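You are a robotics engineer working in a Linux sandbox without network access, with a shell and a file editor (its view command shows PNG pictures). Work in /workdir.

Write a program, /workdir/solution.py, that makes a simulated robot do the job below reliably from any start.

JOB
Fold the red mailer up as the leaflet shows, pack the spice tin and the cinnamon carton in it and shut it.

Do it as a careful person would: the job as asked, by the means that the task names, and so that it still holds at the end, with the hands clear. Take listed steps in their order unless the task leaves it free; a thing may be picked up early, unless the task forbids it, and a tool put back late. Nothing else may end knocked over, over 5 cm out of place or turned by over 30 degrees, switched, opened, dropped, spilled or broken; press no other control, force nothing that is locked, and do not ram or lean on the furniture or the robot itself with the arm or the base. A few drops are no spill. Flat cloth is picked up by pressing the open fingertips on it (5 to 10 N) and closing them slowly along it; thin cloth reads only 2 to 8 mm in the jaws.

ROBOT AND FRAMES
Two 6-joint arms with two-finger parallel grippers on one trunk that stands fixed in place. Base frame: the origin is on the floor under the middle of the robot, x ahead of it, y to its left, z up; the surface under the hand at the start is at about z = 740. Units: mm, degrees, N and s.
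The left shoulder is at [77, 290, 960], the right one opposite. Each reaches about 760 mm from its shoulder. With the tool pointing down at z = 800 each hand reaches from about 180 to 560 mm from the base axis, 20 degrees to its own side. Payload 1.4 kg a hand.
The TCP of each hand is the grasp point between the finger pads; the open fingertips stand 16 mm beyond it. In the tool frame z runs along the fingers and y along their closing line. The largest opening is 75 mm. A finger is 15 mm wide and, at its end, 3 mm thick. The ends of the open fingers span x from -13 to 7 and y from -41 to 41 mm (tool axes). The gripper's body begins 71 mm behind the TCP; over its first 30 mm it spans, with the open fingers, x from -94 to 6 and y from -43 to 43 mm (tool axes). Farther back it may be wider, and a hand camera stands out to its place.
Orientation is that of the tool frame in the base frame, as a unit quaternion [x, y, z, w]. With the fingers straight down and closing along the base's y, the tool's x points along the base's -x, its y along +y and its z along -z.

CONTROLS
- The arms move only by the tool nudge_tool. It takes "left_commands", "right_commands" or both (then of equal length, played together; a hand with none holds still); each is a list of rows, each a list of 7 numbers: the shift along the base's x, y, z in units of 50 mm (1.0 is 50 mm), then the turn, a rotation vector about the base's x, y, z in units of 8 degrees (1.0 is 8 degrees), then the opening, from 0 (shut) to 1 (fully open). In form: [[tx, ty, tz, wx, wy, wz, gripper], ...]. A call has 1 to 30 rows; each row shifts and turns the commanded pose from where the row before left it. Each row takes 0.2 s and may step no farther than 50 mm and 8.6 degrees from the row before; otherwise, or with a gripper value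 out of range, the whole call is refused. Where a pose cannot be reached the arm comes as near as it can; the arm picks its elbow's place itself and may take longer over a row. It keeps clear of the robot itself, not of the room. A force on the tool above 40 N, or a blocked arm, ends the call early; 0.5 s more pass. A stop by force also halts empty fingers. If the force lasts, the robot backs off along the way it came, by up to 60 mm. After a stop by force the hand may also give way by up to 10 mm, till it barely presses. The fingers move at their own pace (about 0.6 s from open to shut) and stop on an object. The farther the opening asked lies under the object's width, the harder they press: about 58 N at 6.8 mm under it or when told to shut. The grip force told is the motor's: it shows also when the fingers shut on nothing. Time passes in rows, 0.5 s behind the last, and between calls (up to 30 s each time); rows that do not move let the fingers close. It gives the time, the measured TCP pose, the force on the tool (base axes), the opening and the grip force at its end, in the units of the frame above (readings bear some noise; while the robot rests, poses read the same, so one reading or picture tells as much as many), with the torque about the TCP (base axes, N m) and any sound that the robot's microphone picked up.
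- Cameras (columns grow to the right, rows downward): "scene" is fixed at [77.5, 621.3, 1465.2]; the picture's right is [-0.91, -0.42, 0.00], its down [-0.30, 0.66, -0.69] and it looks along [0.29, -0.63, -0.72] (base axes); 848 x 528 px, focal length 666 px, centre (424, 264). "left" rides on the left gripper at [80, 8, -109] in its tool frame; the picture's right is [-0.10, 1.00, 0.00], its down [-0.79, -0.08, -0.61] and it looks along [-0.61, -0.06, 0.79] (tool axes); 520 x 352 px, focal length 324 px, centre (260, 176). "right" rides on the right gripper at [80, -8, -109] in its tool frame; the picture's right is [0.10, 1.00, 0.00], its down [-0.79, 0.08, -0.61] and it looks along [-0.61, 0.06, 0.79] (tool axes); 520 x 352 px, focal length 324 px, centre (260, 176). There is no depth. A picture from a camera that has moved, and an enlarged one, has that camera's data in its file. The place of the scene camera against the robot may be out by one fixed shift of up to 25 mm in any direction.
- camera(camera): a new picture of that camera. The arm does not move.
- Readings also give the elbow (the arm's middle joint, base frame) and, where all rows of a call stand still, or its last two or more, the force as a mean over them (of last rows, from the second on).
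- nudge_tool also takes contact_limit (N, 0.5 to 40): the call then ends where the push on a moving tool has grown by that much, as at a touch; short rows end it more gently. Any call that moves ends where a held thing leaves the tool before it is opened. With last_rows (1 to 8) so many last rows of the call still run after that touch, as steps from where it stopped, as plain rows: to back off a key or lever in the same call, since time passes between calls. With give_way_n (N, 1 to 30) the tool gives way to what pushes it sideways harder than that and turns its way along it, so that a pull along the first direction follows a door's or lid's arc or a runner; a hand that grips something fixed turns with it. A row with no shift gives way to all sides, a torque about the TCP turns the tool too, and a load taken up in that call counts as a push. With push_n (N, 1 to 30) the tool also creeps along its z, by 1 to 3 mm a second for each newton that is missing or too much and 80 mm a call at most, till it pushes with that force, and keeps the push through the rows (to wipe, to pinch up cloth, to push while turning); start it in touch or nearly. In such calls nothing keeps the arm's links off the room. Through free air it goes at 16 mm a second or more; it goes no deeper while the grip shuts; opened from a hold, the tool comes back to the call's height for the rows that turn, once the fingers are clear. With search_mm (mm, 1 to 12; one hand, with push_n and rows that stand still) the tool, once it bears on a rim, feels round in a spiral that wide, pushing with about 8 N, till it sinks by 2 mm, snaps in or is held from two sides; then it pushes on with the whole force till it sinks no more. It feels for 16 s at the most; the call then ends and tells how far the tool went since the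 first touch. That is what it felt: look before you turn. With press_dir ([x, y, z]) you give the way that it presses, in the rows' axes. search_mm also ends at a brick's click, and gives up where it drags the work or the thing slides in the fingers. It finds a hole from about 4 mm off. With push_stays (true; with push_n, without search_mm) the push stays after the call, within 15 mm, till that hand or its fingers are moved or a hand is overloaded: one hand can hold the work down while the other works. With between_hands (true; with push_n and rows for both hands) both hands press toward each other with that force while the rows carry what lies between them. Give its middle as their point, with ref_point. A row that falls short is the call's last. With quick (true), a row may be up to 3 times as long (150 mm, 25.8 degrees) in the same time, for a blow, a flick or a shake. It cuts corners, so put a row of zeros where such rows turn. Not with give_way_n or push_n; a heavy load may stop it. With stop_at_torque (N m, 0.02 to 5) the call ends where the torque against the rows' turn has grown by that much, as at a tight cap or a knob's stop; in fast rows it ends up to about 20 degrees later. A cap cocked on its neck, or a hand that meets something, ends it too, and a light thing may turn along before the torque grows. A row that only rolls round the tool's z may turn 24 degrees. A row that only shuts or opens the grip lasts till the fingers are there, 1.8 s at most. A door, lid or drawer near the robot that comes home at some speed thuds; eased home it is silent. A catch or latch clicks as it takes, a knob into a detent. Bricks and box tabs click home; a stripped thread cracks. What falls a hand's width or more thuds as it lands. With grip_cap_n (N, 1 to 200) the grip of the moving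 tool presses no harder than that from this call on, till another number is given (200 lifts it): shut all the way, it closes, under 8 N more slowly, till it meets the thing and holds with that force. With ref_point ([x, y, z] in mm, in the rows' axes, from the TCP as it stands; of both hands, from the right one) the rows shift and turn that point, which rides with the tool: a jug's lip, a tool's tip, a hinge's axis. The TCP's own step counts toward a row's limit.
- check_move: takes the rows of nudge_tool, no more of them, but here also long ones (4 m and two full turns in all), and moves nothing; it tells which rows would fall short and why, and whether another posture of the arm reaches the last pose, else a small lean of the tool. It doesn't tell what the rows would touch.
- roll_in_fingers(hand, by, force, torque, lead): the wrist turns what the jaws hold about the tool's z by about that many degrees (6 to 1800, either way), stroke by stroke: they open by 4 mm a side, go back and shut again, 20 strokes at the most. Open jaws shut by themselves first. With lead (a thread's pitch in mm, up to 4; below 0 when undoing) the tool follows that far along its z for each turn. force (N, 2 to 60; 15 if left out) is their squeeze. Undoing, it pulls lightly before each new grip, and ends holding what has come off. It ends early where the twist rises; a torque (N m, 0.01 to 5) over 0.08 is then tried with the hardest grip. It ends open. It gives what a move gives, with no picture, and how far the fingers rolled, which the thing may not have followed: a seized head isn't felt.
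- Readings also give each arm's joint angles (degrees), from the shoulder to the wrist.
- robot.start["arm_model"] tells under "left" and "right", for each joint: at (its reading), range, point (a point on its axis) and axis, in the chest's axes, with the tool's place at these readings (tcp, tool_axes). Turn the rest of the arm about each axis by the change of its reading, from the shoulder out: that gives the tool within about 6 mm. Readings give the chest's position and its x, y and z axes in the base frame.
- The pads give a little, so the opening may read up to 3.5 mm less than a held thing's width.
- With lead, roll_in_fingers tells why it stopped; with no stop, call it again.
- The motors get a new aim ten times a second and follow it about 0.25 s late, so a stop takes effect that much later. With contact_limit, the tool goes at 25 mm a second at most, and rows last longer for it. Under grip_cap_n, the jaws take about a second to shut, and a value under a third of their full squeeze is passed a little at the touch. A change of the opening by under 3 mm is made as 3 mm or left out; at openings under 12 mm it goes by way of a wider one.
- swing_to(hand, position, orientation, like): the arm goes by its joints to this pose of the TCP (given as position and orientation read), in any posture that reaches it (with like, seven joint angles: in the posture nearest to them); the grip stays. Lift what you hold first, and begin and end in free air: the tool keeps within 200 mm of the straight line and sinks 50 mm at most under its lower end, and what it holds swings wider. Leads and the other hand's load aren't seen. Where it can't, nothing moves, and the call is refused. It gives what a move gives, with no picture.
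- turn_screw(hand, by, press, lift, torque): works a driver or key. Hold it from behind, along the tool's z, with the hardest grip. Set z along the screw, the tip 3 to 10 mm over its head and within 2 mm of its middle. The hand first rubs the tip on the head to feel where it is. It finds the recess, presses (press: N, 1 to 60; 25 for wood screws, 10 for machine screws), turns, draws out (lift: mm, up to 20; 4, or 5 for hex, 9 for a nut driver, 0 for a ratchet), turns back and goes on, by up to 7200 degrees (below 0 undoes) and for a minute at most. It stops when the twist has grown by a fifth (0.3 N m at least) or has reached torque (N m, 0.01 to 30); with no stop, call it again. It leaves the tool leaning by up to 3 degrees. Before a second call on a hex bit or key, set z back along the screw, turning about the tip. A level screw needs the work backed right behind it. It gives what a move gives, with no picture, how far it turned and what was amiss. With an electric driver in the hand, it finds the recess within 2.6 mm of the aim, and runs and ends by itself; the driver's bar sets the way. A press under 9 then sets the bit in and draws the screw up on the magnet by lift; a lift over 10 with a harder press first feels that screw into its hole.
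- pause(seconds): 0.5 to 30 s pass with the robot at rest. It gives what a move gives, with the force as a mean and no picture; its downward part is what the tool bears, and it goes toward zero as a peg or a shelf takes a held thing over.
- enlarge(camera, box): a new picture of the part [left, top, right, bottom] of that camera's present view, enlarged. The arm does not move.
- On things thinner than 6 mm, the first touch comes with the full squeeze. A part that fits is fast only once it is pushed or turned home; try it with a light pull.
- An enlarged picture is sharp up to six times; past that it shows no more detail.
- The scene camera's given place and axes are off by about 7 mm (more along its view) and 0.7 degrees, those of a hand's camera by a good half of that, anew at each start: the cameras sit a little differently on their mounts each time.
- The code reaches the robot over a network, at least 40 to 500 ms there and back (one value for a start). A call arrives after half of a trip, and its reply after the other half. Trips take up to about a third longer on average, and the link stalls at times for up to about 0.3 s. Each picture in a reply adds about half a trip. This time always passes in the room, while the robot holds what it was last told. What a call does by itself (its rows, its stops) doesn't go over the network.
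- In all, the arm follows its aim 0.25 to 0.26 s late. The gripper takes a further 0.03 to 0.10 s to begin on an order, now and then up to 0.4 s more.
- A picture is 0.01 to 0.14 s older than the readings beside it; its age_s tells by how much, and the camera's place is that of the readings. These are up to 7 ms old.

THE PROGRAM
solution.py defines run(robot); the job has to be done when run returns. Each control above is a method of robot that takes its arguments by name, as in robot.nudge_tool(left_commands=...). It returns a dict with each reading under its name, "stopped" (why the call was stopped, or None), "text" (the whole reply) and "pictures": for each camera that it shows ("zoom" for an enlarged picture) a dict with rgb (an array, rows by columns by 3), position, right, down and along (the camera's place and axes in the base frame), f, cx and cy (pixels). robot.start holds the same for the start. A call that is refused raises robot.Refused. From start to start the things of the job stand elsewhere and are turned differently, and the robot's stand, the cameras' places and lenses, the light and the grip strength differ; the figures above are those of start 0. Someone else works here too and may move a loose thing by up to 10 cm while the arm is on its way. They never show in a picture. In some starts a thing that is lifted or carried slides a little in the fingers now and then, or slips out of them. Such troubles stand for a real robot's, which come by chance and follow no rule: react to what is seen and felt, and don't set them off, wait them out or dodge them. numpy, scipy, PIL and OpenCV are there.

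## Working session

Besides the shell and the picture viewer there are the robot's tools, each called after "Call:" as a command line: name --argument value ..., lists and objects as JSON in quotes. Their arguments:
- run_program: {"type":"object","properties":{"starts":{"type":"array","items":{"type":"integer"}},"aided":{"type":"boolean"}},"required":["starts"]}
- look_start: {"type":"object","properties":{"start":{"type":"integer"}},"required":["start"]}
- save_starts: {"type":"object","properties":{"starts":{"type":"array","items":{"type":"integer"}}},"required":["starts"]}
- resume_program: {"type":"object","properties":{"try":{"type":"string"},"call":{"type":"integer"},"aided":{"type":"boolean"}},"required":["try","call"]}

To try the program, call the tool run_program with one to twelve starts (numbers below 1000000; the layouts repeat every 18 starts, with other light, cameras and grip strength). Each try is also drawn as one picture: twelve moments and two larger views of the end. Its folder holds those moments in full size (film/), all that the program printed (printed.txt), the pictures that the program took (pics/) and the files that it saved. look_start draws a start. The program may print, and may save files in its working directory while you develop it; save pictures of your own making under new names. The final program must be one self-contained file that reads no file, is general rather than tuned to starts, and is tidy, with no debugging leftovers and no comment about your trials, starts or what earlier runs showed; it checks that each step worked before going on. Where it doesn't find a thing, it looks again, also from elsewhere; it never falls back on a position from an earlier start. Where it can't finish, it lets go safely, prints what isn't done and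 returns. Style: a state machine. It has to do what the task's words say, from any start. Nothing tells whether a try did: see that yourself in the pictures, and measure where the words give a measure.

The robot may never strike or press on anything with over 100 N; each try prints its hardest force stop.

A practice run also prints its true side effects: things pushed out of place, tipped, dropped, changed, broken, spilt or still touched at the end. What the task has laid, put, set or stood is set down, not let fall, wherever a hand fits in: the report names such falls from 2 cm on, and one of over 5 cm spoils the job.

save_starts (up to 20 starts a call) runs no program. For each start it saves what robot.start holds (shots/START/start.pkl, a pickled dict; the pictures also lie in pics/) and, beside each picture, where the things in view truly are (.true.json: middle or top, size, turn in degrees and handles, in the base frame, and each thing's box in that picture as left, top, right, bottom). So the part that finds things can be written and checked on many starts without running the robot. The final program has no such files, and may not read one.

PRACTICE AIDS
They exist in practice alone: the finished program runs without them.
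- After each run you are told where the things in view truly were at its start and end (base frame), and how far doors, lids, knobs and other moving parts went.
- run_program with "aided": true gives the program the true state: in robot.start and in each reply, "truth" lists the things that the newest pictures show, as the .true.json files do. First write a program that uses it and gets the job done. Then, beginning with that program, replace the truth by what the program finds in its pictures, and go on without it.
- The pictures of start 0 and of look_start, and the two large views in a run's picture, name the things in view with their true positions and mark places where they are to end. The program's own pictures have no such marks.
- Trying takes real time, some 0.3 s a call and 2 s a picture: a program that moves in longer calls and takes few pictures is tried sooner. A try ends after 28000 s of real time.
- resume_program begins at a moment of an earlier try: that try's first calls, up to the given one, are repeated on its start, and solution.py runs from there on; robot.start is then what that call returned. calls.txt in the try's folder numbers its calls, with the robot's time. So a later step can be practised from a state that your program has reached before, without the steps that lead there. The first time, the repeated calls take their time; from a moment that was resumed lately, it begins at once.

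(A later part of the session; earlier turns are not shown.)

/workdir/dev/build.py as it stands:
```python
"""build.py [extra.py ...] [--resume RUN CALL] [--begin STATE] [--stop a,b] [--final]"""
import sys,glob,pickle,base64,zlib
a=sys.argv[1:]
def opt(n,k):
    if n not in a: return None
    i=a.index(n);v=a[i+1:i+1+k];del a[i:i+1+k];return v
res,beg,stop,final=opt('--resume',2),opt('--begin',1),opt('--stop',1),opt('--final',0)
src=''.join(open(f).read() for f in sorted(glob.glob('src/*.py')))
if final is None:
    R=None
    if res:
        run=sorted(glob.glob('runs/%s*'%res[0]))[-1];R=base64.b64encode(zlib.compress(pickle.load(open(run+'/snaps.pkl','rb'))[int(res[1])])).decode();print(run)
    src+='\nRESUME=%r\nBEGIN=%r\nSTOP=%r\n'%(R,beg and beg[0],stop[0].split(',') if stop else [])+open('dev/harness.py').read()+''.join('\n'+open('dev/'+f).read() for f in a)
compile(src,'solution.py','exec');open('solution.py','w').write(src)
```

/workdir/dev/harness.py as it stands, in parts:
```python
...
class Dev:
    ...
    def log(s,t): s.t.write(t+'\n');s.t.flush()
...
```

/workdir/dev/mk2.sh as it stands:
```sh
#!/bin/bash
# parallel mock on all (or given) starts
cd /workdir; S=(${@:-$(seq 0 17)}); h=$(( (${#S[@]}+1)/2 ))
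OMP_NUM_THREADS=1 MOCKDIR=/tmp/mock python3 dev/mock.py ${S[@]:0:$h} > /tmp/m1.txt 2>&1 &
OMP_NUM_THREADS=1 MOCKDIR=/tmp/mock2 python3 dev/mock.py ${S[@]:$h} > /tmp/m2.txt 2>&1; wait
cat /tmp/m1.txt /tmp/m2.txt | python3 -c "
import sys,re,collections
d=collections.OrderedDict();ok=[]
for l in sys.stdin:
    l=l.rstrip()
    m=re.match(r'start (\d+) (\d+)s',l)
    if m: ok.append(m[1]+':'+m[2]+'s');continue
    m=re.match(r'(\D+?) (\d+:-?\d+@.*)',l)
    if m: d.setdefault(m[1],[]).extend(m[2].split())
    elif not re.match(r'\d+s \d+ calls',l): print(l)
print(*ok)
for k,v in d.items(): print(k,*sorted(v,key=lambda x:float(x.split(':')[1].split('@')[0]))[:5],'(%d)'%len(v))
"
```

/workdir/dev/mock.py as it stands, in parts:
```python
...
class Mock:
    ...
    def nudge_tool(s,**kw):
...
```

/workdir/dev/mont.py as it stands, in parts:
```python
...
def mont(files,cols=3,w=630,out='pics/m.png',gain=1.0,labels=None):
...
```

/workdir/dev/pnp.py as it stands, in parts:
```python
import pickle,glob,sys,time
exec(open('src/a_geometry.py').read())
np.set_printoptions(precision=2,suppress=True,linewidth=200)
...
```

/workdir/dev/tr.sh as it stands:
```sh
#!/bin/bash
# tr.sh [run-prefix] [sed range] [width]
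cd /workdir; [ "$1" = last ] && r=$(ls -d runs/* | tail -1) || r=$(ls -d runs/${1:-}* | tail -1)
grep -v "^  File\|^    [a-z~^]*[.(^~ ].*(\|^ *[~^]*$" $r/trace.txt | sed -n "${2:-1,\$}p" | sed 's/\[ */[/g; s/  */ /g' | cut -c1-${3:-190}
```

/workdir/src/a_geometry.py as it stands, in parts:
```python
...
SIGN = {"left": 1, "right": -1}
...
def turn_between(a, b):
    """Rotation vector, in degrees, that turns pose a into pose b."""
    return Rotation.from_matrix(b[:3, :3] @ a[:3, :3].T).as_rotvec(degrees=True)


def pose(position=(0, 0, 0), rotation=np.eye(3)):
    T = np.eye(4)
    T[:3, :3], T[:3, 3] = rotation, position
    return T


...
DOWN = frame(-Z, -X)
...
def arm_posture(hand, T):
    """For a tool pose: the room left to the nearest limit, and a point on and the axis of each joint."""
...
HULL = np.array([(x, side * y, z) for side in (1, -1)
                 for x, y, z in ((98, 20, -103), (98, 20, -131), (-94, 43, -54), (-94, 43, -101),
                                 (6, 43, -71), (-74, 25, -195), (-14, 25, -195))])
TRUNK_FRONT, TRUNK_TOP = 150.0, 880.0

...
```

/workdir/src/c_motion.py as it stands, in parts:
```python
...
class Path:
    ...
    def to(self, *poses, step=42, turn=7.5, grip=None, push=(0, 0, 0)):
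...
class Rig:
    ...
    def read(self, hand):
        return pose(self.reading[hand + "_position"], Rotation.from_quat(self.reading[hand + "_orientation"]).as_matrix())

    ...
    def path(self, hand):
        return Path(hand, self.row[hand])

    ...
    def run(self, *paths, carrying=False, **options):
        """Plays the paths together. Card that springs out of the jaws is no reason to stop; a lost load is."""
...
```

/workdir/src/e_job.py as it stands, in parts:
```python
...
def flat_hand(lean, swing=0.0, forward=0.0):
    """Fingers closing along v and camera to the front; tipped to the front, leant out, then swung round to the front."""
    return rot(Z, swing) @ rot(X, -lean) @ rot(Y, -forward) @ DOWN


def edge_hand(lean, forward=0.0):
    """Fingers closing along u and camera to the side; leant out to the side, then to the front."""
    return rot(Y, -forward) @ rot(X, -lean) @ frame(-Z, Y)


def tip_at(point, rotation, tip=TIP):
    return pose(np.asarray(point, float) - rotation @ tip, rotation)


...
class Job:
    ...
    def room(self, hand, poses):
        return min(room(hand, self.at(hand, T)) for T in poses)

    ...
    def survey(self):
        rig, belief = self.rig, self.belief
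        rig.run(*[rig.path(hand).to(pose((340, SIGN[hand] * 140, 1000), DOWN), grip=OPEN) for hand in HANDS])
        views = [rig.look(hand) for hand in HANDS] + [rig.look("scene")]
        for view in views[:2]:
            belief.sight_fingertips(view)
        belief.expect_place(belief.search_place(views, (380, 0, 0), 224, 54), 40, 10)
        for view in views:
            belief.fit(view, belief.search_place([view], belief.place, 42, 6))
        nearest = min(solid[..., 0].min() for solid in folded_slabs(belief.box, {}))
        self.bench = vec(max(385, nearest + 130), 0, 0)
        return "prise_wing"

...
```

Call:
resume_program --try "039_start0" --call 47 --aided true

```text
start 0: the program ran to its end; ended at 177 s after 26 calls; force stops 0; side effects: parcel is still touched; picture: runs/042_start0/film.png
truly, at the start (base frame, mm): red mailer middle [329.0, -13.0, 741.0], turned -80.0 degrees; spice tin middle [394.0, 370.0, 750.0], turned -121.0 degrees; red mailer inside top [333.0, -12.0, 743.0], turned -80.0 degrees; cinnamon carton middle [460.0, -387.0, 750.0], turned -71.0 degrees; red mailer left outer wall middle [307.0, 116.0, 741.0], turned to -0.0 degrees (shut 90.0, open 0.0); red mailer left wall top middle [301.0, 152.0, 741.0], turned to 0.0 degrees (shut 90.0, open 0.0); red mailer left inner wall middle [295.0, 186.0, 741.0], turned to 0.0 degrees (shut 90.0, open 0.0); red mailer left back ear middle [398.0, 122.0, 741.0], turned to 0.0 degrees (shut 90.0, open 0.0); red mailer left front ear middle [220.0, 92.0, 741.0], turned to -0.0 degrees (shut 90.0, open 0.0); red mailer right outer wall middle [351.0, -142.0, 741.0], turned to -0.0 degrees (shut 90.0, open 0.0); red mailer right front ear middle [260.0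, -148.0, 741.0], turned to -0.0 degrees (shut 90.0, open 0.0); red mailer right wall top middle [357.0, -177.0, 741.0], turned to 0.0 degrees (shut 90.0, open 0.0); red mailer right inner wall middle [363.0, -212.0, 741.0], turned to 0.0 degrees (shut 90.0, open 0.0); red mailer front wall middle [239.0, -28.0, 741.0], turned to 0.0 degrees (shut 90.0, open 0.0); red mailer back wall middle [420.0, 2.0, 741.0], turned to -0.0 degrees (shut 90.0, open 0.0); red mailer right back ear middle [438.0, -117.0, 741.0], turned to 0.0 degrees (shut 90.0, open 0.0)
truly, at the end (base frame, mm): red mailer middle [375.0, 8.0, 741.0], turned -86.0 degrees; spice tin middle [394.0, 370.0, 750.0], turned -121.0 degrees; red mailer inside top [379.0, 8.0, 743.0], turned -86.0 degrees; red mailer right outer wall middle [383.0, -123.0, 742.0], turned to 0.1 degrees (shut 90.0, open 0.0); red mailer left front ear middle [278.0, 123.0, 748.0], turned to 0.1 degrees (shut 90.0, open 0.0); red mailer front wall middle [284.0, 2.0, 748.0], turned to 12.2 degrees (shut 90.0, open 0.0); red mailer right front ear middle [293.0, -119.0, 749.0], turned to 1.1 degrees (shut 90.0, open 0.0); red mailer right back ear middle [456.0, -108.0, 770.0], turned to -15.0 degrees (shut 90.0, open 0.0); red mailer back wall middle [442.0, 12.0, 773.0], turned to 74.6 degrees (shut 90.0, open 0.0); red mailer right wall top middle [385.0, -159.0, 742.0], turned to -0.4 degrees (shut 90.0, open 0.0); red mailer right inner wall middle [387.0, -194.0, 742.0], turned to 0.4 degrees (shut 90.0, open 0.0); red mailer left outer wall middle [367.0, 139.0, 742.0], turned to 0.1 degrees (shut 90.0, open 0.0); red mailer right lid wing middle [475.0, -97.0, 859.0], turned to -6.8 degrees (shut 90.0, open 0.0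); red mailer lid middle [465.0, 13.0, 860.0], turned to 0.7 degrees (shut 90.0, open 0.0); red mailer left wall top middle [364.0, 174.0, 742.0], turned to 0.1 degrees (shut 90.0, open 0.0); red mailer left inner wall middle [362.0, 210.0, 742.0], turned to -0.0 degrees (shut 90.0, open 0.0)
truly, parts that move: red mailer left outer wall turns from 90 (shut) to 0 (open) degrees: -0 at the start, -0 to 0.1 on the way, 0.1 at the end; red mailer left wall top turns from 90 (shut) to 0 (open) degrees: 0 at the start, 0 to 0.1 on the way, 0.1 at the end; red mailer left inner wall turns from 90 (shut) to 0 (open) degrees: 0 at the start, -0.1 to 0 on the way, -0 at the end; red mailer left back ear turns from 90 (shut) to 0 (open) degrees: 0 at the start, -35.4 to 0 on the way, -14.9 at the end; red mailer left front ear turns from 90 (shut) to 0 (open) degrees: -0 at the start, -0 to 0.1 on the way, 0.1 at the end; red mailer right outer wall turns from 90 (shut) to 0 (open) degrees: -0 at the start, -0 to 0.4 on the way, 0.1 at the end; red mailer right front ear turns from 90 (shut) to 0 (open) degrees: -0 at the start, -0 to 1.3 on the way, 1.1 at the end; red mailer right wall top turns from 90 (shut) to 0 (open) degrees: 0 at the start, -0.7 to 0 on the way, -0.4 at the end
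<run_path>.Snag: a move ended early: row 6 (row 6: the arm would meet the robot's body; short by 25.0 mm and 1.0 degrees) in ['step', 'raise_front', 'braced', 'run']
```

```bash
cd /workdir; dev/tr.sh last '1,$' 170 | grep -v "camera\|try_run\|prise\|pause" | sed 's/F\[[^]]*\]//g'
```

```text
--- lean_back @47
 48 121.4 take_wing l:[42 148 170] lag[-1 2 -1]  w75 r:[-21 -187 4] lag[1 2 1]  w75 [374 7 742 3 t0] BW=88 carton[460 -387 750 -71 0] LBE=-15 LLW=20 
 49 124.5 take_wing l:[56 105 130] lag[-1 2 0]  w2 [374 7 742 3 t0] 
 50 129.5 lean_back l:[93 110 117] lag[-1 -2 1]  w75 [374 7 742 3 t0] BW=75 LLW=2
 51 131.5 leave_wing l:[29 186 151] lag[-2 1 1]  w75 [374 7 742 3 t0] 
 52 133.4 lean_back r:[-19 -184 67] lag[-1 -1 -2]  w75 [374 7 742 3 t0] 
 53 135.6 look_over l:[3 215 161] lag[-3 0 -1]  w0 r:[1 -216 159] lag[-1 1 1]  w0 [374 7 742 3 t0] 
 fit 0.84/136 [372.8 0.5 3.4] b=75 lbe=-14 lw=2 rbe=-11
 fit 0.77/124 [373. 0.8 3.4] b=76 lbe=-14 lw=2 rbe=-12
--- raise_front @55
 56 140.6 raise_front r:[-17 -58 3] lag[2 3 3]  w0 [375 7 741 3 t0] 
 fit 0.91/87 [373.8 -0.1 3.4] b=76 lbe=-14 lw=2 rbe=-12
 fit 0.95/89 [373.8 1.5 3.3] f=5 b=76 lbe=-14 lw=2 rbe=-13
 fit 0.96/94 [373.9 3.5 3.3] f=14 b=75 lbe=-14 lw=2 rbe=-13
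 73 176.9 braced l:[-100 58 58] lag[79 0 9]  w75 r:[-16 -60 4] lag[0 2 2]  w0 <left hand out of reach, approached as far as the arm can:row 6 (row 6: t
Traceback (most recent call last):
<run_path>.Snag: a move ended early: row 6 (row 6: the arm would meet the robot's body; short by 25.0 mm and 1.0 degrees)
--- end @73
```

```bash
cd /workdir; cat dev/x4.py dev/hand.py; cat > dev/x6.py <<'E'
def exp(self):
    rig=self.rig;out=[]
    def ok(hand,T):
        A=rig.aim[hand];row=np.r_[(T[:3,3]-A[:3,3])/50,turn_between(A,T)/8,1.0].tolist()
        mid=pose((330,SIGN[hand]*100,900),T[:3,:3])
        rows=[np.r_[(b[:3,3]-a[:3,3])/50,turn_between(a,b)/8,1.0].tolist() for a,b in((A,mid),(mid,T))]
        r=DEV.robot.check_move(left_commands=rows);return r['text']
    first=True
    for name,R in [(f'edge({l},{f})',edge_hand(l,f)) for l,f in((25,42),(25,30),(30,0),(30,20),(55,10),(10,-15),(25,55))]+[(f'flat({l},{s},{f})',flat_hand(l,s,f)) for l,s,f in((50,0,22),(0,0,22),(57,0,0),(57,40,0),(0,0,0))]:
        for y,z in((60,745),(60,800),(200,760)):
            lo,hi=130,400
            for _ in range(6):
                x=(lo+hi)/2;t=ok('left',tip_at((x,y,z),R))
                if first: DEV.log(t);first=False
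                if 'short' in t and 'row 2' in t: lo=x;why=t
                else: hi=x
            T=tip_at((hi,y,z),R);out.append((T,'body' in why));DEV.log(f"{name} {y} {z} x={hi:.0f} body={'body' in why} room={room('left',T):.0f} arm={arm_posture('left',T)[0]:.0f}")
    pickle.dump(out,open('lim.pkl','wb'))
Job.exp=exp
E
python3 dev/build.py x6.py --begin exp --resume 039_start0 47
```

```text
def exp(self):
    rig=self.rig;hand=self.worker
    def behind(angle,radius):
        return tip_at((HALF_DEPTH + radius * cos(angle), 65, radius * sin(angle)), flat_hand(50, 10))
    for a,r,n in((150,85,4),(156,80,7),(162,80,10),(168,80,14)):
        rig.run(self.go(hand,behind(a,r),step=10,push=self.towards(hand,n*vec(-sin(a),0,cos(a)))).stay(1))
    rig.wait(4)
    rig.run(self.go(hand,*[behind(a,r) for a,r in((150,90),(125,110),(105,130),(85,135),(70,135))]))
    rig.wait(2)
Job.exp=exp
from scipy.spatial import cKDTree
FSEC=[(16,-5,6,2.5),(0,-18,6,4.5),(-14,-29,6,7),(-36,-48,6,14),(-46,-62,6,18),(-54,-92,6,23),(-71,-92,6,23)]
def boxpts(x,y,z): return np.array([[a,b,c] for a in x for b in y for c in z],float)
def cyl(c,r,z,n=10): return np.array([[c[0]+r*np.cos(t),c[1]+r*np.sin(t),k] for t in np.arange(n)*2*np.pi/n for k in z])
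def hand_parts(h,w):
    P=[]
    for sg in(1,-1):
        for a,b in zip(FSEC,FSEC[1:]): P.append(np.vstack([boxpts(s[1:3],[sg*w/2,sg*(w/2+s[3])],[s[0]]) for s in(a,b)]))
    cy=8*SIGN[h];L=np.linspace
    return P+[boxpts(L(-94,6,5),L(-43,43,4),[-71,-101]),cyl([-44,0],30,L(-101,-195,5)),boxpts([70,98],[cy-12,cy+12],[-103,-131]),boxpts(L(-20,80,5),[cy-7,cy+7],[-114,-126])]
_S=np.array([[np.cos(a)*np.cos(b),np.sin(a)*np.cos(b),np.sin(b)] for a in np.arange(8)*np.pi/4 for b in(-.9,0,.9)])
def arm_parts(h,T):
    pts=arm_posture(h,T)[1];L=np.linspace
    return [np.vstack([a+(b-a)*f+r*_S for f in L(0,1,n)]) for a,b,r,n in((pts[4],pts[3],38,3),(pts[3],pts[2],36,7))]
def hand_points(h,T,w):
    p=np.vstack(hand_parts(h,w));a=np.vstack(arm_parts(h,T))
    return np.vstack([apply(T,p),a]),np.r_[p[:,2]<-30,np.ones(len(a),bool)]
def box_dist(p,c,half):
    d=abs(p-c)-half;return np.linalg.norm(np.maximum(d,0),axis=1)+np.minimum(d.max(1),0)
runs/039_start0
```

Call:
resume_program --try "039_start0" --call 47

```text
start 0: the program ran to its end; ended at 168 s after 216 calls; force stops 0; side effects: none; picture: runs/043_start0/film.png
truly, at the start (base frame, mm): red mailer middle [329.0, -13.0, 741.0], turned -80.0 degrees; spice tin middle [394.0, 370.0, 750.0], turned -121.0 degrees; red mailer inside top [333.0, -12.0, 743.0], turned -80.0 degrees; cinnamon carton middle [460.0, -387.0, 750.0], turned -71.0 degrees; red mailer left outer wall middle [307.0, 116.0, 741.0], turned to -0.0 degrees (shut 90.0, open 0.0); red mailer left wall top middle [301.0, 152.0, 741.0], turned to 0.0 degrees (shut 90.0, open 0.0); red mailer left inner wall middle [295.0, 186.0, 741.0], turned to 0.0 degrees (shut 90.0, open 0.0); red mailer left back ear middle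 [398.0, 122.0, 741.0], turned to 0.0 degrees (shut 90.0, open 0.0); red mailer left front ear middle [220.0, 92.0, 741.0], turned to -0.0 degrees (shut 90.0, open 0.0); red mailer right outer wall middle [351.0, -142.0, 741.0], turned to -0.0 degrees (shut 90.0, open 0.0); red mailer right front ear middle [260.0, -148.0, 741.0], turned to -0.0 degrees (shut 90.0, open 0.0); red mailer right wall top middle [357.0, -177.0, 741.0], turned to 0.0 degrees (shut 90.0, open 0.0); red mailer right inner wall middle [363.0, -212.0, 741.0], turned to 0.0 degrees (shut 90.0, open 0.0); red mailer front wall middle [239.0, -28.0, 741.0], turned to 0.0 degrees (shut 90.0, open 0.0); red mailer back wall middle [420.0, 2.0, 741.0], turned to -0.0 degrees (shut 90.0, open 0.0); red mailer right back ear middle [438.0, -117.0, 741.0], turned to 0.0 degrees (shut 90.0, open 0.0)
truly, at the end (base frame, mm): red mailer middle [374.0, 7.0, 742.0], turned -87.0 degrees; spice tin middle [394.0, 370.0, 750.0], turned -121.0 degrees; red mailer inside top [378.0, 7.0, 743.0], turned -87.0 degrees; red mailer left lid wing middle [422.0, 120.0, 865.0], turned to 20.4 degrees (shut 90.0, open 0.0); red mailer right lid wing middle [446.0, -100.0, 864.0], turned to -6.9 degrees (shut 90.0, open 0.0); red mailer left back ear middle [434.0, 131.0, 772.0], turned to -14.9 degrees (shut 90.0, open 0.0); red mailer right inner wall middle [387.0, -195.0, 742.0], turned to 0.7 degrees (shut 90.0, open 0.0); red mailer left inner wall middle [362.0, 209.0, 742.0], turned to -0.0 degrees (shut 90.0, open 0.0); red mailer left wall top middle [364.0, 173.0, 742.0], turned to 0.1 degrees (shut 90.0, open 0.0); red mailer right wall top middle [384.0, -160.0, 742.0], turned to -0.7 degrees (shut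 90.0, open 0.0); red mailer right back ear middle [448.0, -109.0, 772.0], turned to -15.0 degrees (shut 90.0, open 0.0); red mailer left outer wall middle [366.0, 138.0, 741.0], turned to 0.0 degrees (shut 90.0, open 0.0); red mailer right outer wall middle [382.0, -124.0, 742.0], turned to 0.1 degrees (shut 90.0, open 0.0); red mailer tuck flap middle [439.0, 11.0, 950.0], turned to 0.2 degrees (shut 90.0, open 0.0); red mailer lid middle [437.0, 11.0, 864.0], turned to 0.3 degrees (shut 90.0, open 0.0); red mailer right front ear middle [292.0, -120.0, 742.0], turned to 1.2 degrees (shut 90.0, open 0.0)
truly, parts that move: red mailer left outer wall turns from 90 (shut) to 0 (open) degrees: -0 at the start, -0 to -0 on the way, 0 at the end; red mailer left wall top turns from 90 (shut) to 0 (open) degrees: 0 at the start, 0 to 0.1 on the way, 0.1 at the end; red mailer left inner wall turns from 90 (shut) to 0 (open) degrees: 0 at the start, 0 to 0 on the way, -0 at the end; red mailer left back ear turns from 90 (shut) to 0 (open) degrees: 0 at the start, -14.9 to 0 on the way, -14.9 at the end; red mailer left front ear turns from 90 (shut) to 0 (open) degrees: -0 at the start, -0 to -0 on the way, -0 at the end; red mailer right outer wall turns from 90 (shut) to 0 (open) degrees: -0 at the start, -0 to 0.1 on the way, 0.1 at the end; red mailer right front ear turns from 90 (shut) to 0 (open) degrees: -0 at the start, -0 to 1.2 on the way, 1.2 at the end; red mailer right wall top turns from 90 (shut) to 0 (open) degrees: 0 at the start, -0.7 to 0 on the way, -0.7 at the end
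```

```bash
cd /workdir; dev/tr.sh last '1,$' 170
```

```text
--- exp @47
left hand would fall short: row 2 (row 2: the arm would meet the robot's body; short by 35.0 mm and 0.0 degrees; no clear posture reaches the last pose from here; it does
edge(25,42) 60 745 x=303 body=True room=1 arm=19
edge(25,42) 60 800 x=273 body=True room=0 arm=16
edge(25,42) 200 760 x=324 body=False room=-1 arm=-1
edge(25,30) 60 745 x=265 body=True room=2 arm=19
edge(25,30) 60 800 x=240 body=True room=0 arm=20
edge(25,30) 200 760 x=282 body=False room=-1 arm=-1
edge(30,0) 60 745 x=202 body=True room=4 arm=24
edge(30,0) 60 800 x=185 body=True room=-3 arm=26
edge(30,0) 200 760 x=202 body=True room=4 arm=10
edge(30,20) 60 745 x=248 body=True room=3 arm=18
edge(30,20) 60 800 x=223 body=True room=4 arm=19
edge(30,20) 200 760 x=244 body=True room=-1 arm=-1
edge(55,10) 60 745 x=223 body=True room=3 arm=6
edge(55,10) 60 800 x=210 body=True room=4 arm=4
edge(55,10) 200 760 x=219 body=True room=3 arm=8
edge(10,-15) 60 745 x=176 body=True room=3 arm=48
edge(10,-15) 60 800 x=164 body=True room=7 arm=50
edge(10,-15) 200 760 x=176 body=True room=3 arm=26
edge(25,55) 60 745 x=387 body=True room=17 arm=17
edge(25,55) 60 800 x=290 body=True room=-2 arm=13
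edge(25,55) 200 760 x=392 body=False room=-3 arm=-3
flat(50,0,22) 60 745 x=311 body=True room=9 arm=21
flat(50,0,22) 60 800 x=311 body=True room=9 arm=20
flat(50,0,22) 200 760 x=311 body=True room=9 arm=23
flat(0,0,22) 60 745 x=311 body=True room=9 arm=50
flat(0,0,22) 60 800 x=193 body=True room=-3 arm=39
flat(0,0,22) 200 760 x=311 body=True room=9 arm=29
flat(57,0,0) 60 745 x=269 body=True room=12 arm=32
flat(57,0,0) 60 800 x=252 body=True room=3 arm=27
flat(57,0,0) 200 760 x=269 body=True room=12 arm=33
flat(57,40,0) 60 745 x=320 body=True room=5 arm=5
flat(57,40,0) 60 800 x=311 body=True room=1 arm=11
flat(57,40,0) 200 760 x=320 body=True room=5 arm=14
flat(0,0,0) 60 745 x=168 body=True room=-8 arm=44
flat(0,0,0) 60 800 x=172 body=True room=9 arm=48
flat(0,0,0) 200 760 x=172 body=True room=-0 arm=21
--- end @47
```

```bash
cd /workdir; python3 - <<'E'
s=open('src/a_geometry.py').read()
s=s.replace("((98, 20, -103), (98, 20, -131),","((110, 20, -103), (110, 20, -131),").replace("TRUNK_FRONT, TRUNK_TOP = 150.0, 880.0","TRUNK_FRONT, TRUNK_TOP = 158.0, 884.0")
open('src/a_geometry.py','w').write(s)
s=open('src/e_job.py').read()
s=s.replace("max(385, nearest + 130)","max(405, nearest + 130)")
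open('src/e_job.py','w').write(s)
E
python3 dev/build.py; dev/mk2.sh 0 2 4 5 12 14 | grep -v " lid \| hands "
```

```text
0:309s 2:311s 4:327s 5:311s 12:319s 14:312s
prise_wing/prise/try_run left reach 0:7@11 (1)
raise_back left spice tin 4:5@25 (1)
left_wall/prop_back left spice tin 14:11@94 (1)
```

Call:
run_program --starts '[0,2,5]' --aided true

```text
start 0: the program ran to its end; ended at 274 s after 103 calls; force stops 1, the hardest at 40 N; side effects: parcel front is still touched; parcel left inner is still touched; picture: runs/044_start0/film.png
truly, at the start (base frame, mm): red mailer middle [329.0, -13.0, 741.0], turned -80.0 degrees; spice tin middle [394.0, 370.0, 750.0], turned -121.0 degrees; red mailer inside top [333.0, -12.0, 743.0], turned -80.0 degrees; cinnamon carton middle [460.0, -387.0, 750.0], turned -71.0 degrees; red mailer left outer wall middle [307.0, 116.0, 741.0], turned to -0.0 degrees (shut 90.0, open 0.0); red mailer left wall top middle [301.0, 152.0, 741.0], turned to 0.0 degrees (shut 90.0, open 0.0); red mailer left inner wall middle [295.0, 186.0, 741.0], turned to 0.0 degrees (shut 90.0, open 0.0); red mailer left back ear middle [398.0, 122.0, 741.0], turned to 0.0 degrees (shut 90.0, open 0.0); red mailer left front ear middle [220.0, 92.0, 741.0], turned to -0.0 degrees (shut 90.0, open 0.0); red mailer right outer wall middle [351.0, -142.0, 741.0], turned to -0.0 degrees (shut 90.0, open 0.0); red mailer right front ear middle [260.0, -148.0, 741.0], turned to -0.0 degrees (shut 90.0, open 0.0); red mailer right wall top middle [357.0, -177.0, 741.0], turned to 0.0 degrees (shut 90.0, open 0.0); red mailer right inner wall middle [363.0, -212.0, 741.0], turned to 0.0 degrees (shut 90.0, open 0.0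); red mailer front wall middle [239.0, -28.0, 741.0], turned to 0.0 degrees (shut 90.0, open 0.0); red mailer back wall middle [420.0, 2.0, 741.0], turned to -0.0 degrees (shut 90.0, open 0.0); red mailer right back ear middle [438.0, -117.0, 741.0], turned to 0.0 degrees (shut 90.0, open 0.0)
truly, at the end (base frame, mm): red mailer middle [383.0, -1.0, 741.0], turned -92.0 degrees; spice tin middle [394.0, 370.0, 750.0], turned -121.0 degrees; red mailer left inner wall middle [386.0, 64.0, 817.0], turned to 71.9 degrees (shut 90.0, open 0.0); red mailer left wall top middle [387.0, 96.0, 810.0], turned to 11.5 degrees (shut 90.0, open 0.0); red mailer right front ear middle [348.0, -96.0, 772.0], turned to 87.7 degrees (shut 90.0, open 0.0); red mailer front wall middle [326.0, 1.0, 774.0], turned to 92.3 degrees (shut 90.0, open 0.0); red mailer left front ear middle [356.0, 94.0, 772.0], turned to 91.9 degrees (shut 90.0, open 0.0); red mailer left outer wall middle [388.0, 97.0, 774.0], turned to 90.2 degrees (shut 90.0, open 0.0); red mailer right outer wall middle [378.0, -132.0, 742.0], turned to 0.6 degrees (shut 90.0, open 0.0); red mailer left back ear middle [444.0, 89.0, 782.0], turned to 93.8 degrees (shut 90.0, open 0.0); red mailer back wall middle [462.0, -5.0, 768.0], turned to 52.8 degrees (shut 90.0, open 0.0); red mailer right inner wall middle [375.0, -203.0, 743.0], turned to 0.4 degrees (shut 90.0, open 0.0); red mailer left lid wing middle [521.0, 104.0, 840.0], turned to 3.0 degrees (shut 90.0, open 0.0); red mailer lid middle [517.0, -7.0, 839.0], turned to -0.4 degrees (shut 90.0, open 0.0); red mailer right lid wing middle [512.0, -118.0, 839.0], turned to 0.9 degrees (shut 90.0, open 0.0); red mailer tuck flap middle [569.0, -9.0, 907.0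], turned to 0.2 degrees (shut 90.0, open 0.0)
truly, parts that move: red mailer left outer wall turns from 90 (shut) to 0 (open) degrees: -0 at the start, -0.4 to 91.4 on the way, 90.2 at the end; red mailer left wall top turns from 90 (shut) to 0 (open) degrees: 0 at the start, -1 to 13.4 on the way, 11.5 at the end; red mailer left inner wall turns from 90 (shut) to 0 (open) degrees: 0 at the start, -1.1 to 79.1 on the way, 71.9 at the end; red mailer left back ear turns from 90 (shut) to 0 (open) degrees: 0 at the start, -36.8 to 95.6 on the way, 93.8 at the end; red mailer left front ear turns from 90 (shut) to 0 (open) degrees: -0 at the start, -0 to 157.5 on the way, 91.9 at the end; red mailer right outer wall turns from 90 (shut) to 0 (open) degrees: -0 at the start, -0.1 to 8.8 on the way, 0.6 at the end; red mailer right front ear turns from 90 (shut) to 0 (open) degrees: -0 at the start, -0 to 151.8 on the way, 87.7 at the end; red mailer right wall top turns from 90 (shut) to 0 (open) degrees: 0 at the start, -0.7 to 0 on the way, -0.2 at the end
<run_path>.Snag: a move ended early: stopped in row 2 (left hand): the force on the tool passed its limit at 40 N (the readings are from after the stop); the co in ['step', 'left_wall', 'roll_wall', 'run']

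start 2: the program ran to its end; ended at 149 s after 66 calls; force stops 0; side effects: parcel is still touched; picture: runs/044_start2/film.png
truly, at the start (base frame, mm): red mailer middle [276.0, 40.0, 741.0], turned -69.0 degrees; spice tin middle [394.0, 360.0, 750.0], turned -165.0 degrees; red mailer inside top [280.0, 42.0, 743.0], turned -69.0 degrees; cinnamon carton middle [405.0, -292.0, 750.0], turned 107.0 degrees; red mailer left back ear middle [317.0, 186.0, 741.0], turned to 0.0 degrees (shut 90.0, open 0.0); red mailer left lid wing middle [406.0, 209.0, 741.0], turned to 0.0 degrees (shut 90.0, open 0.0); red mailer back wall middle [362.0, 73.0, 741.0], turned to -0.0 degrees (shut 90.0, open 0.0); red mailer left outer wall middle [229.0, 162.0, 741.0], turned to -0.0 degrees (shut 90.0, open 0.0); red mailer lid middle [446.0, 105.0, 741.0], turned to -0.0 degrees (shut 90.0, open 0.0); red mailer left wall top middle [216.0, 196.0, 741.0], turned to 0.0 degrees (shut 90.0, open 0.0); red mailer left inner wall middle [204.0, 229.0, 741.0], turned to 0.0 degrees (shut 90.0, open 0.0); red mailer right front ear middle [235.0, -105.0, 741.0], turned to -0.0 degrees (shut 90.0, open 0.0); red mailer right outer wall middle [323.0, -82.0, 741.0], turned to -0.0 degrees (shut 90.0, open 0.0); red mailer right wall top middle [336.0, -116.0, 741.0], turned to 0.0 degrees (shut 90.0, open 0.0); red mailer right inner wall middle [349.0, -148.0, 741.0], turned to 0.0 degrees (shut 90.0, open 0.0); red mailer tuck flap middle [526.0, 136.0, 741.0], turned to -0.0 degrees (shut 90.0, open 0.0)
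truly, at the end (base frame, mm): red mailer middle [339.0, 4.0, 741.0], turned -67.0 degrees; spice tin middle [394.0, 360.0, 750.0], turned -165.0 degrees; red mailer inside top [343.0, 6.0, 743.0], turned -67.0 degrees; cinnamon carton middle [405.0, -292.0, 750.0], turned 107.0 degrees; red mailer right outer wall middle [391.0, -116.0, 742.0], turned to 0.1 degrees (shut 90.0, open 0.0); red mailer front wall middle [255.0, -32.0, 742.0], turned to 0.2 degrees (shut 90.0, open 0.0); red mailer right front ear middle [304.0, -143.0, 742.0], turned to 1.1 degrees (shut 90.0, open 0.0); red mailer left front ear middle [209.0, 80.0, 742.0], turned to 0.7 degrees (shut 90.0, open 0.0); red mailer right back ear middle [451.0, -80.0, 771.0], turned to -0.6 degrees (shut 90.0, open 0.0); red mailer right wall top middle [405.0, -149.0, 742.0], turned to -0.4 degrees (shut 90.0, open 0.0); red mailer back wall middle [403.0, 31.0, 772.0], turned to 71.5 degrees (shut 90.0, open 0.0); red mailer right inner wall middle [419.0, -182.0, 742.0], turned to 0.4 degrees (shut 90.0, open 0.0); red mailer left outer wall middle [288.0, 125.0, 742.0], turned to 0.1 degrees (shut 90.0, open 0.0); red mailer right lid wing middle [473.0, -60.0, 858.0], turned to -1.1 degrees (shut 90.0, open 0.0); red mailer left wall top middle [274.0, 158.0, 742.0], turned to 0.0 degrees (shut 90.0, open 0.0); red mailer lid middle [428.0, 42.0, 858.0], turned to 1.2 degrees (shut 90.0, open 0.0)
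truly, parts that move: red mailer left back ear turns from 90 (shut) to 0 (open) degrees: 0 at the start, -0.7 to 0.3 on the way, -0.5 at the end; red mailer left lid wing turns from 90 (shut) to 0 (open) degrees: 0 at the start, 0 to 34.8 on the way, 4.3 at the end; red mailer back wall turns from 90 (shut) to 0 (open) degrees: -0 at the start, -0.1 to 134.8 on the way, 71.5 at the end; red mailer left outer wall turns from 90 (shut) to 0 (open) degrees: -0 at the start, -0 to 0.1 on the way, 0.1 at the end; red mailer lid turns from 90 (shut) to 0 (open) degrees: -0 at the start, -0.2 to 7.5 on the way, 1.2 at the end; red mailer left wall top turns from 90 (shut) to 0 (open) degrees: 0 at the start, 0 to 0.1 on the way, 0 at the end; red mailer left inner wall turns from 90 (shut) to 0 (open) degrees: 0 at the start, 0 to 0 on the way, 0 at the end; red mailer right front ear turns from 90 (shut) to 0 (open) degrees: -0 at the start, -0 to 1.4 on the way, 1.1 at the end
<run_path>.Snag: a move ended early: row 1 (row 1: the arm would meet the robot's body; short by 24.0 mm and 1.0 degrees) in ['step', 'raise_front', 'prise', 'run']

start 5: the program ran to its end; ended at 33 s after 17 calls; force stops 1, the hardest at 40 N; side effects: none; picture: runs/044_start5/film.png
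truly, at the start (base frame, mm): red mailer middle [308.0, 69.0, 741.0], turned -106.0 degrees; spice tin middle [349.0, 380.0, 750.0], turned -50.0 degrees; red mailer inside top [312.0, 67.0, 743.0], turned -106.0 degrees; cinnamon carton middle [338.0, -305.0, 750.0], turned -141.0 degrees; red mailer right back ear middle [362.0, -73.0, 741.0], turned to 0.0 degrees (shut 90.0, open 0.0); red mailer right wall top middle [262.0, -92.0, 741.0], turned to 0.0 degrees (shut 90.0, open 0.0); red mailer right outer wall middle [272.0, -57.0, 741.0], turned to -0.0 degrees (shut 90.0, open 0.0); red mailer right inner wall middle [253.0, -126.0, 741.0], turned to 0.0 degrees (shut 90.0, open 0.0); red mailer right lid wing middle [453.0, -88.0, 741.0], turned to 0.0 degrees (shut 90.0, open 0.0); red mailer back wall middle [396.0, 44.0, 741.0], turned to -0.0 degrees (shut 90.0, open 0.0); red mailer lid middle [482.0, 19.0, 741.0], turned to -0.0 degrees (shut 90.0, open 0.0); red mailer front wall middle [220.0, 93.0, 741.0], turned to 0.0 degrees (shut 90.0, open 0.0); red mailer tuck flap middle [565.0, -4.0, 741.0], turned to -0.0 degrees (shut 90.0, open 0.0); red mailer left back ear middle [428.0, 161.0, 741.0], turned to 0.0 degrees (shut 90.0, open 0.0); red mailer left outer wall middle [343.0, 195.0, 741.0], turned to -0.0 degrees (shut 90.0, open 0.0); red mailer left lid wing middle [513.0, 126.0, 741.0], turned to 0.0 degrees (shut 90.0, open 0.0)
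truly, at the end (base frame, mm): red mailer middle [309.0, 70.0, 742.0], turned -106.0 degrees; spice tin middle [349.0, 380.0, 750.0], turned -50.0 degrees; red mailer inside top [313.0, 69.0, 743.0], turned -106.0 degrees; cinnamon carton middle [338.0, -305.0, 750.0], turned -141.0 degrees; red mailer right lid wing middle [453.0, -87.0, 746.0], turned to 10.8 degrees (shut 90.0, open 0.0); red mailer left outer wall middle [345.0, 196.0, 742.0], turned to 0.1 degrees (shut 90.0, open 0.0); red mailer left front ear middle [256.0, 212.0, 742.0], turned to 0.0 degrees (shut 90.0, open 0.0); red mailer front wall middle [222.0, 95.0, 742.0], turned to 0.0 degrees (shut 90.0, open 0.0); red mailer right back ear middle [362.0, -71.0, 742.0], turned to 0.2 degrees (shut 90.0, open 0.0); red mailer left wall top middle [355.0, 230.0, 742.0], turned to 0.0 degrees (shut 90.0, open 0.0); red mailer left back ear middle [429.0, 162.0, 742.0], turned to 0.0 degrees (shut 90.0, open 0.0); red mailer back wall middle [397.0, 45.0, 742.0], turned to -0.0 degrees (shut 90.0, open 0.0); red mailer left inner wall middle [365.0, 264.0, 742.0], turned to 0.0 degrees (shut 90.0, open 0.0); red mailer lid middle [484.0, 20.0, 741.0], turned to -0.0 degrees (shut 90.0, open 0.0); red mailer tuck flap middle [566.0, -4.0, 742.0], turned to 0.3 degrees (shut 90.0, open 0.0); red mailer right outer wall middle [273.0, -56.0, 742.0], turned to 0.0 degrees (shut 90.0, open 0.0)
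truly, parts that move: red mailer right back ear turns from 90 (shut) to 0 (open) degrees: 0 at the start, 0 to 0.2 on the way, 0.2 at the end; red mailer right wall top turns from 90 (shut) to 0 (open) degrees: 0 at the start, 0 to 0 on the way, -0 at the end; red mailer right outer wall turns from 90 (shut) to 0 (open) degrees: -0 at the start, -0 to 0.1 on the way, 0 at the end; red mailer right inner wall turns from 90 (shut) to 0 (open) degrees: 0 at the start, 0 to 0 on the way, 0 at the end; red mailer right lid wing turns from 90 (shut) to 0 (open) degrees: 0 at the start, 0 to 33.5 on the way, 10.8 at the end; red mailer back wall turns from 90 (shut) to 0 (open) degrees: -0 at the start, -0.1 to -0 on the way, -0 at the end; red mailer lid turns from 90 (shut) to 0 (open) degrees: -0 at the start, -0 to -0 on the way, -0 at the end; red mailer front wall turns from 90 (shut) to 0 (open) degrees: 0 at the start, 0 to 0 on the way, 0 at the end
<run_path>.Snag: a move ended early: stopped in row 7 (right hand): the force on the tool passed its limit at 40 N (the readings are from after the stop); the c in ['step', 'raise_back', 'run']
```

```bash
cd /workdir; dev/tr.sh 044_start5 '18,$' 170 | grep -v "camera"|head -8; echo; dev/tr.sh 044_start2 '/--- centre/,/--- lean/' 150 | grep -v "camera\|pause" ; echo; dev/tr.sh 044_start0 '/--- crease/,$' 150 | grep -v "camera\|try_run\|prise\|pause" | sed 's/F\[[^]]*\]//g;s/lag\[[^]]*\]//g' | grep "fit\|=\|---"
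```

```text
 12 25.0 try_run r:[191 -103 8] lag[4 0 9] F[-1 -3 22] w59 [310 69 742 -16 t0] RLW=34
 13 26.4 try_run r:[191 -115 6] lag[4 5 6] F[-1 -1 18] w74 [310 69 742 -16 t0] RLW=11
 14 28.0 prise r:[175 -118 19] lag[19 6 45] F[0 1 -3] w75 [309 70 742 -16 t0] 
 fit 0.86/37 [307.3 72.8 -17.6] rw=10
--- raise_back @15
 16 31.2 raise_back l:[-26 53 5] lag[1 -1 -1] F[1 0 17] w0 r:[172 -139 30] lag[20 5 16] F[-3 -9 13] w75 [309 70 741 -16 t0] 
 17 33.0 raise_back r:[174 -131 35] lag[18 51 1] F[0 1 -1] w75 <stopped:stopped in row 7 (right hand): the force on the tool passed its limit at 40> <stops so far:1, the 
Traceback (most recent call last):

--- centre @38
 39 83.2 take_wing l:[99 150 164] lag[1 0 1] F[-3 2 -1] w75 r:[-50 -200 170] lag[0 0 0] F[3 0 1] w0 [278 38 742 19 t0] 
 40 86.4 take_wing l:[98 109 122] lag[3 -2 1] F[0 0 2] w2 [276 37 742 19 t0] LLW=20
 41 90.5 centre l:[100 108 139] lag[2 -2 3] F[-6 1 -1] w2 r:[-51 -201 169] lag[1 1 1] F[-3 0 0] w0 [412 4 753 0 t5] BW=64
 42 92.0 centre l:[99 108 123] lag[2 -2 0] F[-2 2 1] w2 [411 3 743 0 t1] BW=68
 43 94.2 leave_wing l:[40 181 165] lag[0 -1 0] F[7 0 0] w75 [411 3 741 -1 t0] 
 44 96.2 look_over l:[-1 215 159] lag[1 0 1] F[4 -1 0] w0 r:[1 -215 159] lag[-1 0 1] F[-4 -1 -1] w0 [411 3 741 -1 t0] 
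 fit 0.73/95 [407.2 1.6 0.1] b=68 lw=20
 fit 0.71/100 [406.5 0.3 -0. ] b=67 lw=20
--- crease_back @46
 47 101.2 bend_back l:[138 176 90] lag[-2 -1 -1] F[-8 -2 1] w0 r:[-10 -186 4] lag[2 1 1] F[-1 -1 21] w75 [411 3 742 -1 t0] 
 48 107.2 braced l:[-33 74 -1] lag[51 -9 32] F[3 2 11] w0 r:[3 -191 6] lag[-11 6 -1] F[-6 1 16] w75 [342 4 742 23 t0] BW=95 LLW=22
 50 117.2 braced l:[116 178 112] lag[-3 2 -2] F[-9 -2 2] w0 r:[-3 -190 4] lag[-5 5 2] F[3 -2 20] w75 [340 3 742 23 t0] 
 51 119.4 bend_back l:[60 209 129] lag[0 1 1] F[5 0 0] w0 r:[-6 -186 67] lag[-2 1 -1] F[4 0 -2] w75 [339 4 741 23 t0] BW=71
 52 123.0 look_over l:[-2 215 159] lag[2 0 1] F[7 -2 0] w0 r:[1 -214 161] lag[-1 -1 -1] F[-3 -1 -1] w0 [339 4 741 23 t0] 
 fit 1.00/103 [334.5 1.5 23.6] b=72 l=4 lw=24 rbe=8
 fit 0.87/151 [334.5 2.3 23.7] b=70 l=2 lw=24 rbe=8
--- lean_back @54

--- crease_back @39
 41 97.0 braced l:[13 60 31]   w0 r:[-7 -187 4]   w74 [405 4 741 1 t0] BW=142 LBE=-9 LLW=22 RBE=-9
 43 107.3 braced l:[114 178 110]   w0 r:[-9 -185 3]   w75 [391 7 742 5 t0] LBE=-16 RBE=-16
 fit 0.96/132 [392.5 -1.1 4.8] b=88 lbe=-13 lw=23 rbe=-12
 fit 0.84/136 [393.1 -0.3 4.9] b=89 lbe=-13 lw=22 rbe=-16
--- lean_back @47
 49 121.5 take_wing l:[55 106 132]   w2 [391 7 742 5 t0] BW=89 LLW=20
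 50 126.7 lean_back l:[92 108 116]   w75 [391 7 742 5 t0] BW=76 LLW=3
 fit 0.91/144 [393.1 -0.8 4.9] b=76 lbe=-14 lw=3 rbe=-16
 fit 0.80/133 [393.3 -0.2 5. ] b=77 lbe=-14 lw=3 rbe=-16
--- raise_front @55
 fit 1.00/101 [393.8 0.5 4.9] b=76 lbe=-14 lw=3 rbe=-16
 fit 0.99/96 [392.9 0.1 4.8] f=12 b=76 lbe=-14 lw=3 rbe=-16
 66 161.9 braced l:[-9 60 73]   w75 r:[-22 -58 -2]   w0 [394 9 741 3 t0] FW=106
 68 166.5 braced l:[-72 58 24]   w66 r:[-15 -57 3]   w0 [394 9 741 3 t0] FW=58
 70 171.3 raise_front l:[-71 60 19]   w2 [387 6 742 5 t0] FW=70
 71 173.3 raise_front l:[-56 58 20]   w2 r:[1 -215 160]   w0 [388 4 742 5 t0] FW=104
 73 179.0 raise_front l:[-61 60 20]   w2 [383 6 742 0 t0] FW=92
 fit 0.72/92 [388.7 -1.3 -0.3] f=90 b=78 lbe=-14 lw=3 rbe=-16
--- right_ears @74
 75 186.1 fold_ears r:[-40 -67 28]   w0 [383 6 742 1 t0] RFE=151
 77 192.5 fold_ears r:[-10 -185 48]   w0 [383 6 741 0 t0] RFE=88
 78 197.1 fold_ears r:[66 -86 29]   w0 [386 14 741 3 t0] BW=91 RBE=53
 80 203.9 fold_ears r:[12 -185 52]   w0 [378 9 741 -1 t0] BW=88 RBE=28
 fit 0.78/94 [381.6 3. -0.8] f=90 b=89 lbe=-14 lw=3 rfe=15 rbe=84
--- left_ears @82
 85 223.1 fold_ears l:[-39 64 28]   w0 [378 9 741 -1 t0] LFE=157
 87 229.6 fold_ears l:[-8 187 50]   w0 [378 9 741 -1 t0] LFE=91
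 88 234.2 fold_ears l:[67 89 28]   w0 [381 2 741 -4 t0] BW=92 LBE=54
 90 241.2 fold_ears l:[12 186 52]   w0 [376 5 741 0 t0] BW=88 LBE=29
 fit 0.84/112 [378.5 -2. -0.6] f=91 b=89 lfe=84 lbe=84 lw=3 rfe=15 rbe=84
--- left_wall @92
 93 252.5 prop_back l:[71 84 30]   w0 [374 6 741 0 t0] lid=-0
 95 256.9 roll_wall l:[-23 241 12]   w0 r:[-56 -61 29]   w2 [376 4 756 0 t9] BW=79 ROW=9
 96 258.5 roll_wall l:[-24 203 9]   w0 [377 2 756 -1 t9] LIW=2 LOW=3 LWT=2
 97 260.8 roll_wall r:[-56 -58 21]   w2 [379 4 741 -1 t0] BW=72 LIW=10 LOW=13 LWT=10 ROW=1
 98 264.6 roll_wall l:[-25 109 86]   w58 [379 4 741 -1 t0] BW=49 LBE=91 LOW=90
 99 266.5 roll_wall l:[-25 85 72]   w59 [379 4 741 -1 t0] LIW=38 LWT=13
100 268.7 roll_wall l:[-24 85 66]   w58 [380 2 741 -1 t0] BW=50 LBE=93 LIW=70 LWT=7
101 270.4 roll_wall l:[-21 78 66]   w46 [383 -1 741 -2 t0] LBE=95 LFE=129 LIW=75
102 272.6 roll_wall l:[-19 77 70]   w32 [383 -1 741 -2 t0] BW=52 LIW=79
--- end @103
```

```bash
cd /workdir; dev/tr.sh 044_start5 '12,19' 420 | grep -v "camera"; python3 - <<'E'
import sys;sys.path.insert(0,'dev')
from mont import mont
import glob
r='runs/044_start0/'
fs=sorted(glob.glob(r+'fit_0[789]*'));print(fs)
ps=sorted(glob.glob(r+'pics/*.png'))[-3:];print(ps)
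mont(ps+fs[-3:],3,520)
E
```

```text
 fit 1.00/51 [307.6 72.9 -17.5] 
 8 13.9 prise r:[193 -113 15] lag[0 1 -1] F[2 2 2] w75 [308 69 741 -16 t0] 
 9 18.1 try_run r:[191 -104 9] lag[3 -1 6] F[-2 -4 8] w53 [308 67 742 -16 t0] RLW=4
 10 20.0 try_run r:[192 -113 16] lag[3 3 -6] F[0 1 3] w75 <right hand out of reach, approached as far as the arm can:row 1 (row 1: the arm can't take that pose from this posture; short by 0.0 > [308 68 742 -16 t0] 
 11 20.8 try_run l:[-7 130 150] lag[0 0 0] F[-4 0 -2] w75 [308 68 742 -16 t0] 
 12 25.0 try_run r:[191 -103 8] lag[4 0 9] F[-1 -3 22] w59 [310 69 742 -16 t0] RLW=34
 13 26.4 try_run r:[191 -115 6] lag[4 5 6] F[-1 -1 18] w74 [310 69 742 -16 t0] RLW=11
['runs/044_start0/fit_074_right.jpg', 'runs/044_start0/fit_082_right.jpg', 'runs/044_start0/fit_092_left.jpg']
['runs/044_start0/pics/098_right.png', 'runs/044_start0/pics/109_right.png', 'runs/044_start0/pics/121_left.png']
```

View /workdir/pics/m.png

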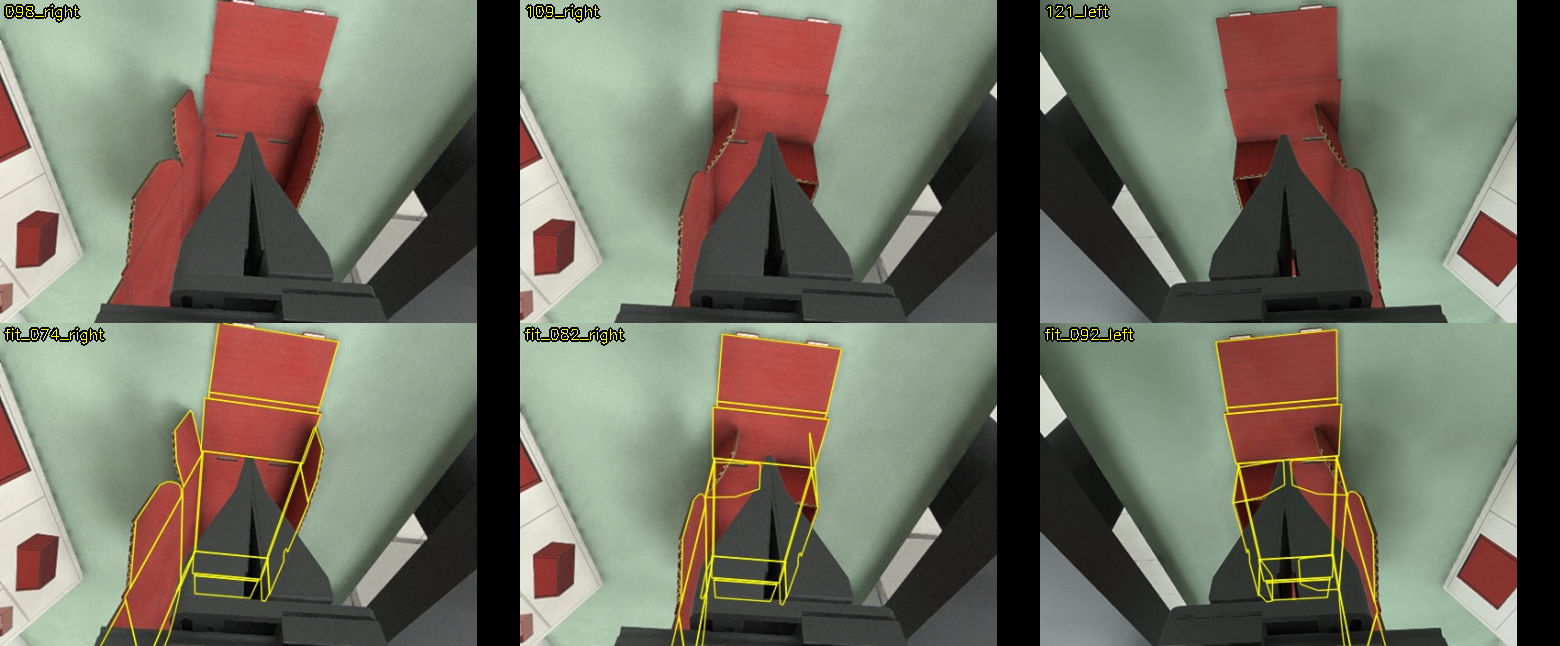

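```bash
cd /workdir; cat > dev/x6.py <<'E'
def exp(self):
    rig=self.rig;R=DEV.robot
    def go(rows,**k):
        r=R.nudge_tool(left_commands=rows,**k);DEV.log(f"{r['time_s']} {r['left_position']} {np.round(r['left_orientation'],3)} stopped={r['stopped']} "+' | '.join(l for l in r['text'].split('\n') if 'short' in l or 'reach' in l));return r
    rig.run(rig.path('left').to(pose((300,200,850),DOWN)),rig.path('right').to(pose((300,-200,950),DOWN)))
    z=[0,0,0,0,0,0,1]
    go([z])
    go([[-.8,0,0,0,0,0,1]]*5+[[0,0,.4,0,0,0,1]]+[[.8,0,0,0,0,0,1]]*5)
    go([z]);go([[1,0,0,0,0,0,1]])
    r=go([z])
    r=R.swing_to(hand='left',position=[300,200,850],orientation=[0,1,0,0]);DEV.log(r['text'][:200]);go([z])
    go([[.8,0,0,0,0,0,1]]*10+[[0,0,.4,0,0,0,1]]+[[-.8,0,0,0,0,0,1]]*10)
    go([z]);go([[-1,0,0,0,0,0,1]])
    r=R.swing_to(hand='left',position=[300,200,850],orientation=[0,1,0,0]);go([z])
    go([[0,0,0,0,1,0,1]]*6+[[0,0,.4,0,0,0,1]]+[[0,0,0,0,-1,0,1]]*6)
    go([z])
    r=R.swing_to(hand='left',position=[450,300,900],orientation=[0,1,0,0]);go([z])
    go([[0,0,0,0,1,0,1]]*4+[[0,0,.4,0,0,0,1]]+[[0,0,0,0,-1,0,1]]*4)
    go([z])
Job.exp=exp
E
python3 dev/build.py x6.py --begin exp --resume 044_start5 5
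```

```text
Traceback (most recent call last):
  File "/workdir/dev/build.py", line 12, in <module>
    run=sorted(glob.glob('runs/%s*'%res[0]))[-1];R=base64.b64encode(zlib.compress(pickle.load(open(run+'/snaps.pkl','rb'))[int(res[1])])).decode();print(run)
                                                                                  ~~~~~~~~~~~~~~~~~~~~~~~~~~~~~~~~~~~~~~~~^^^^^^^^^^^^^
KeyError: 5
```

```bash
cd /workdir; grep -e "---" runs/044_start5/trace.txt
```

```text
--- survey @0
--- prise_wing @4
--- raise_back @15
--- end @17
```

```bash
cd /workdir; python3 dev/build.py x6.py --begin exp --resume 044_start5 4
```

```text
runs/044_start5
```

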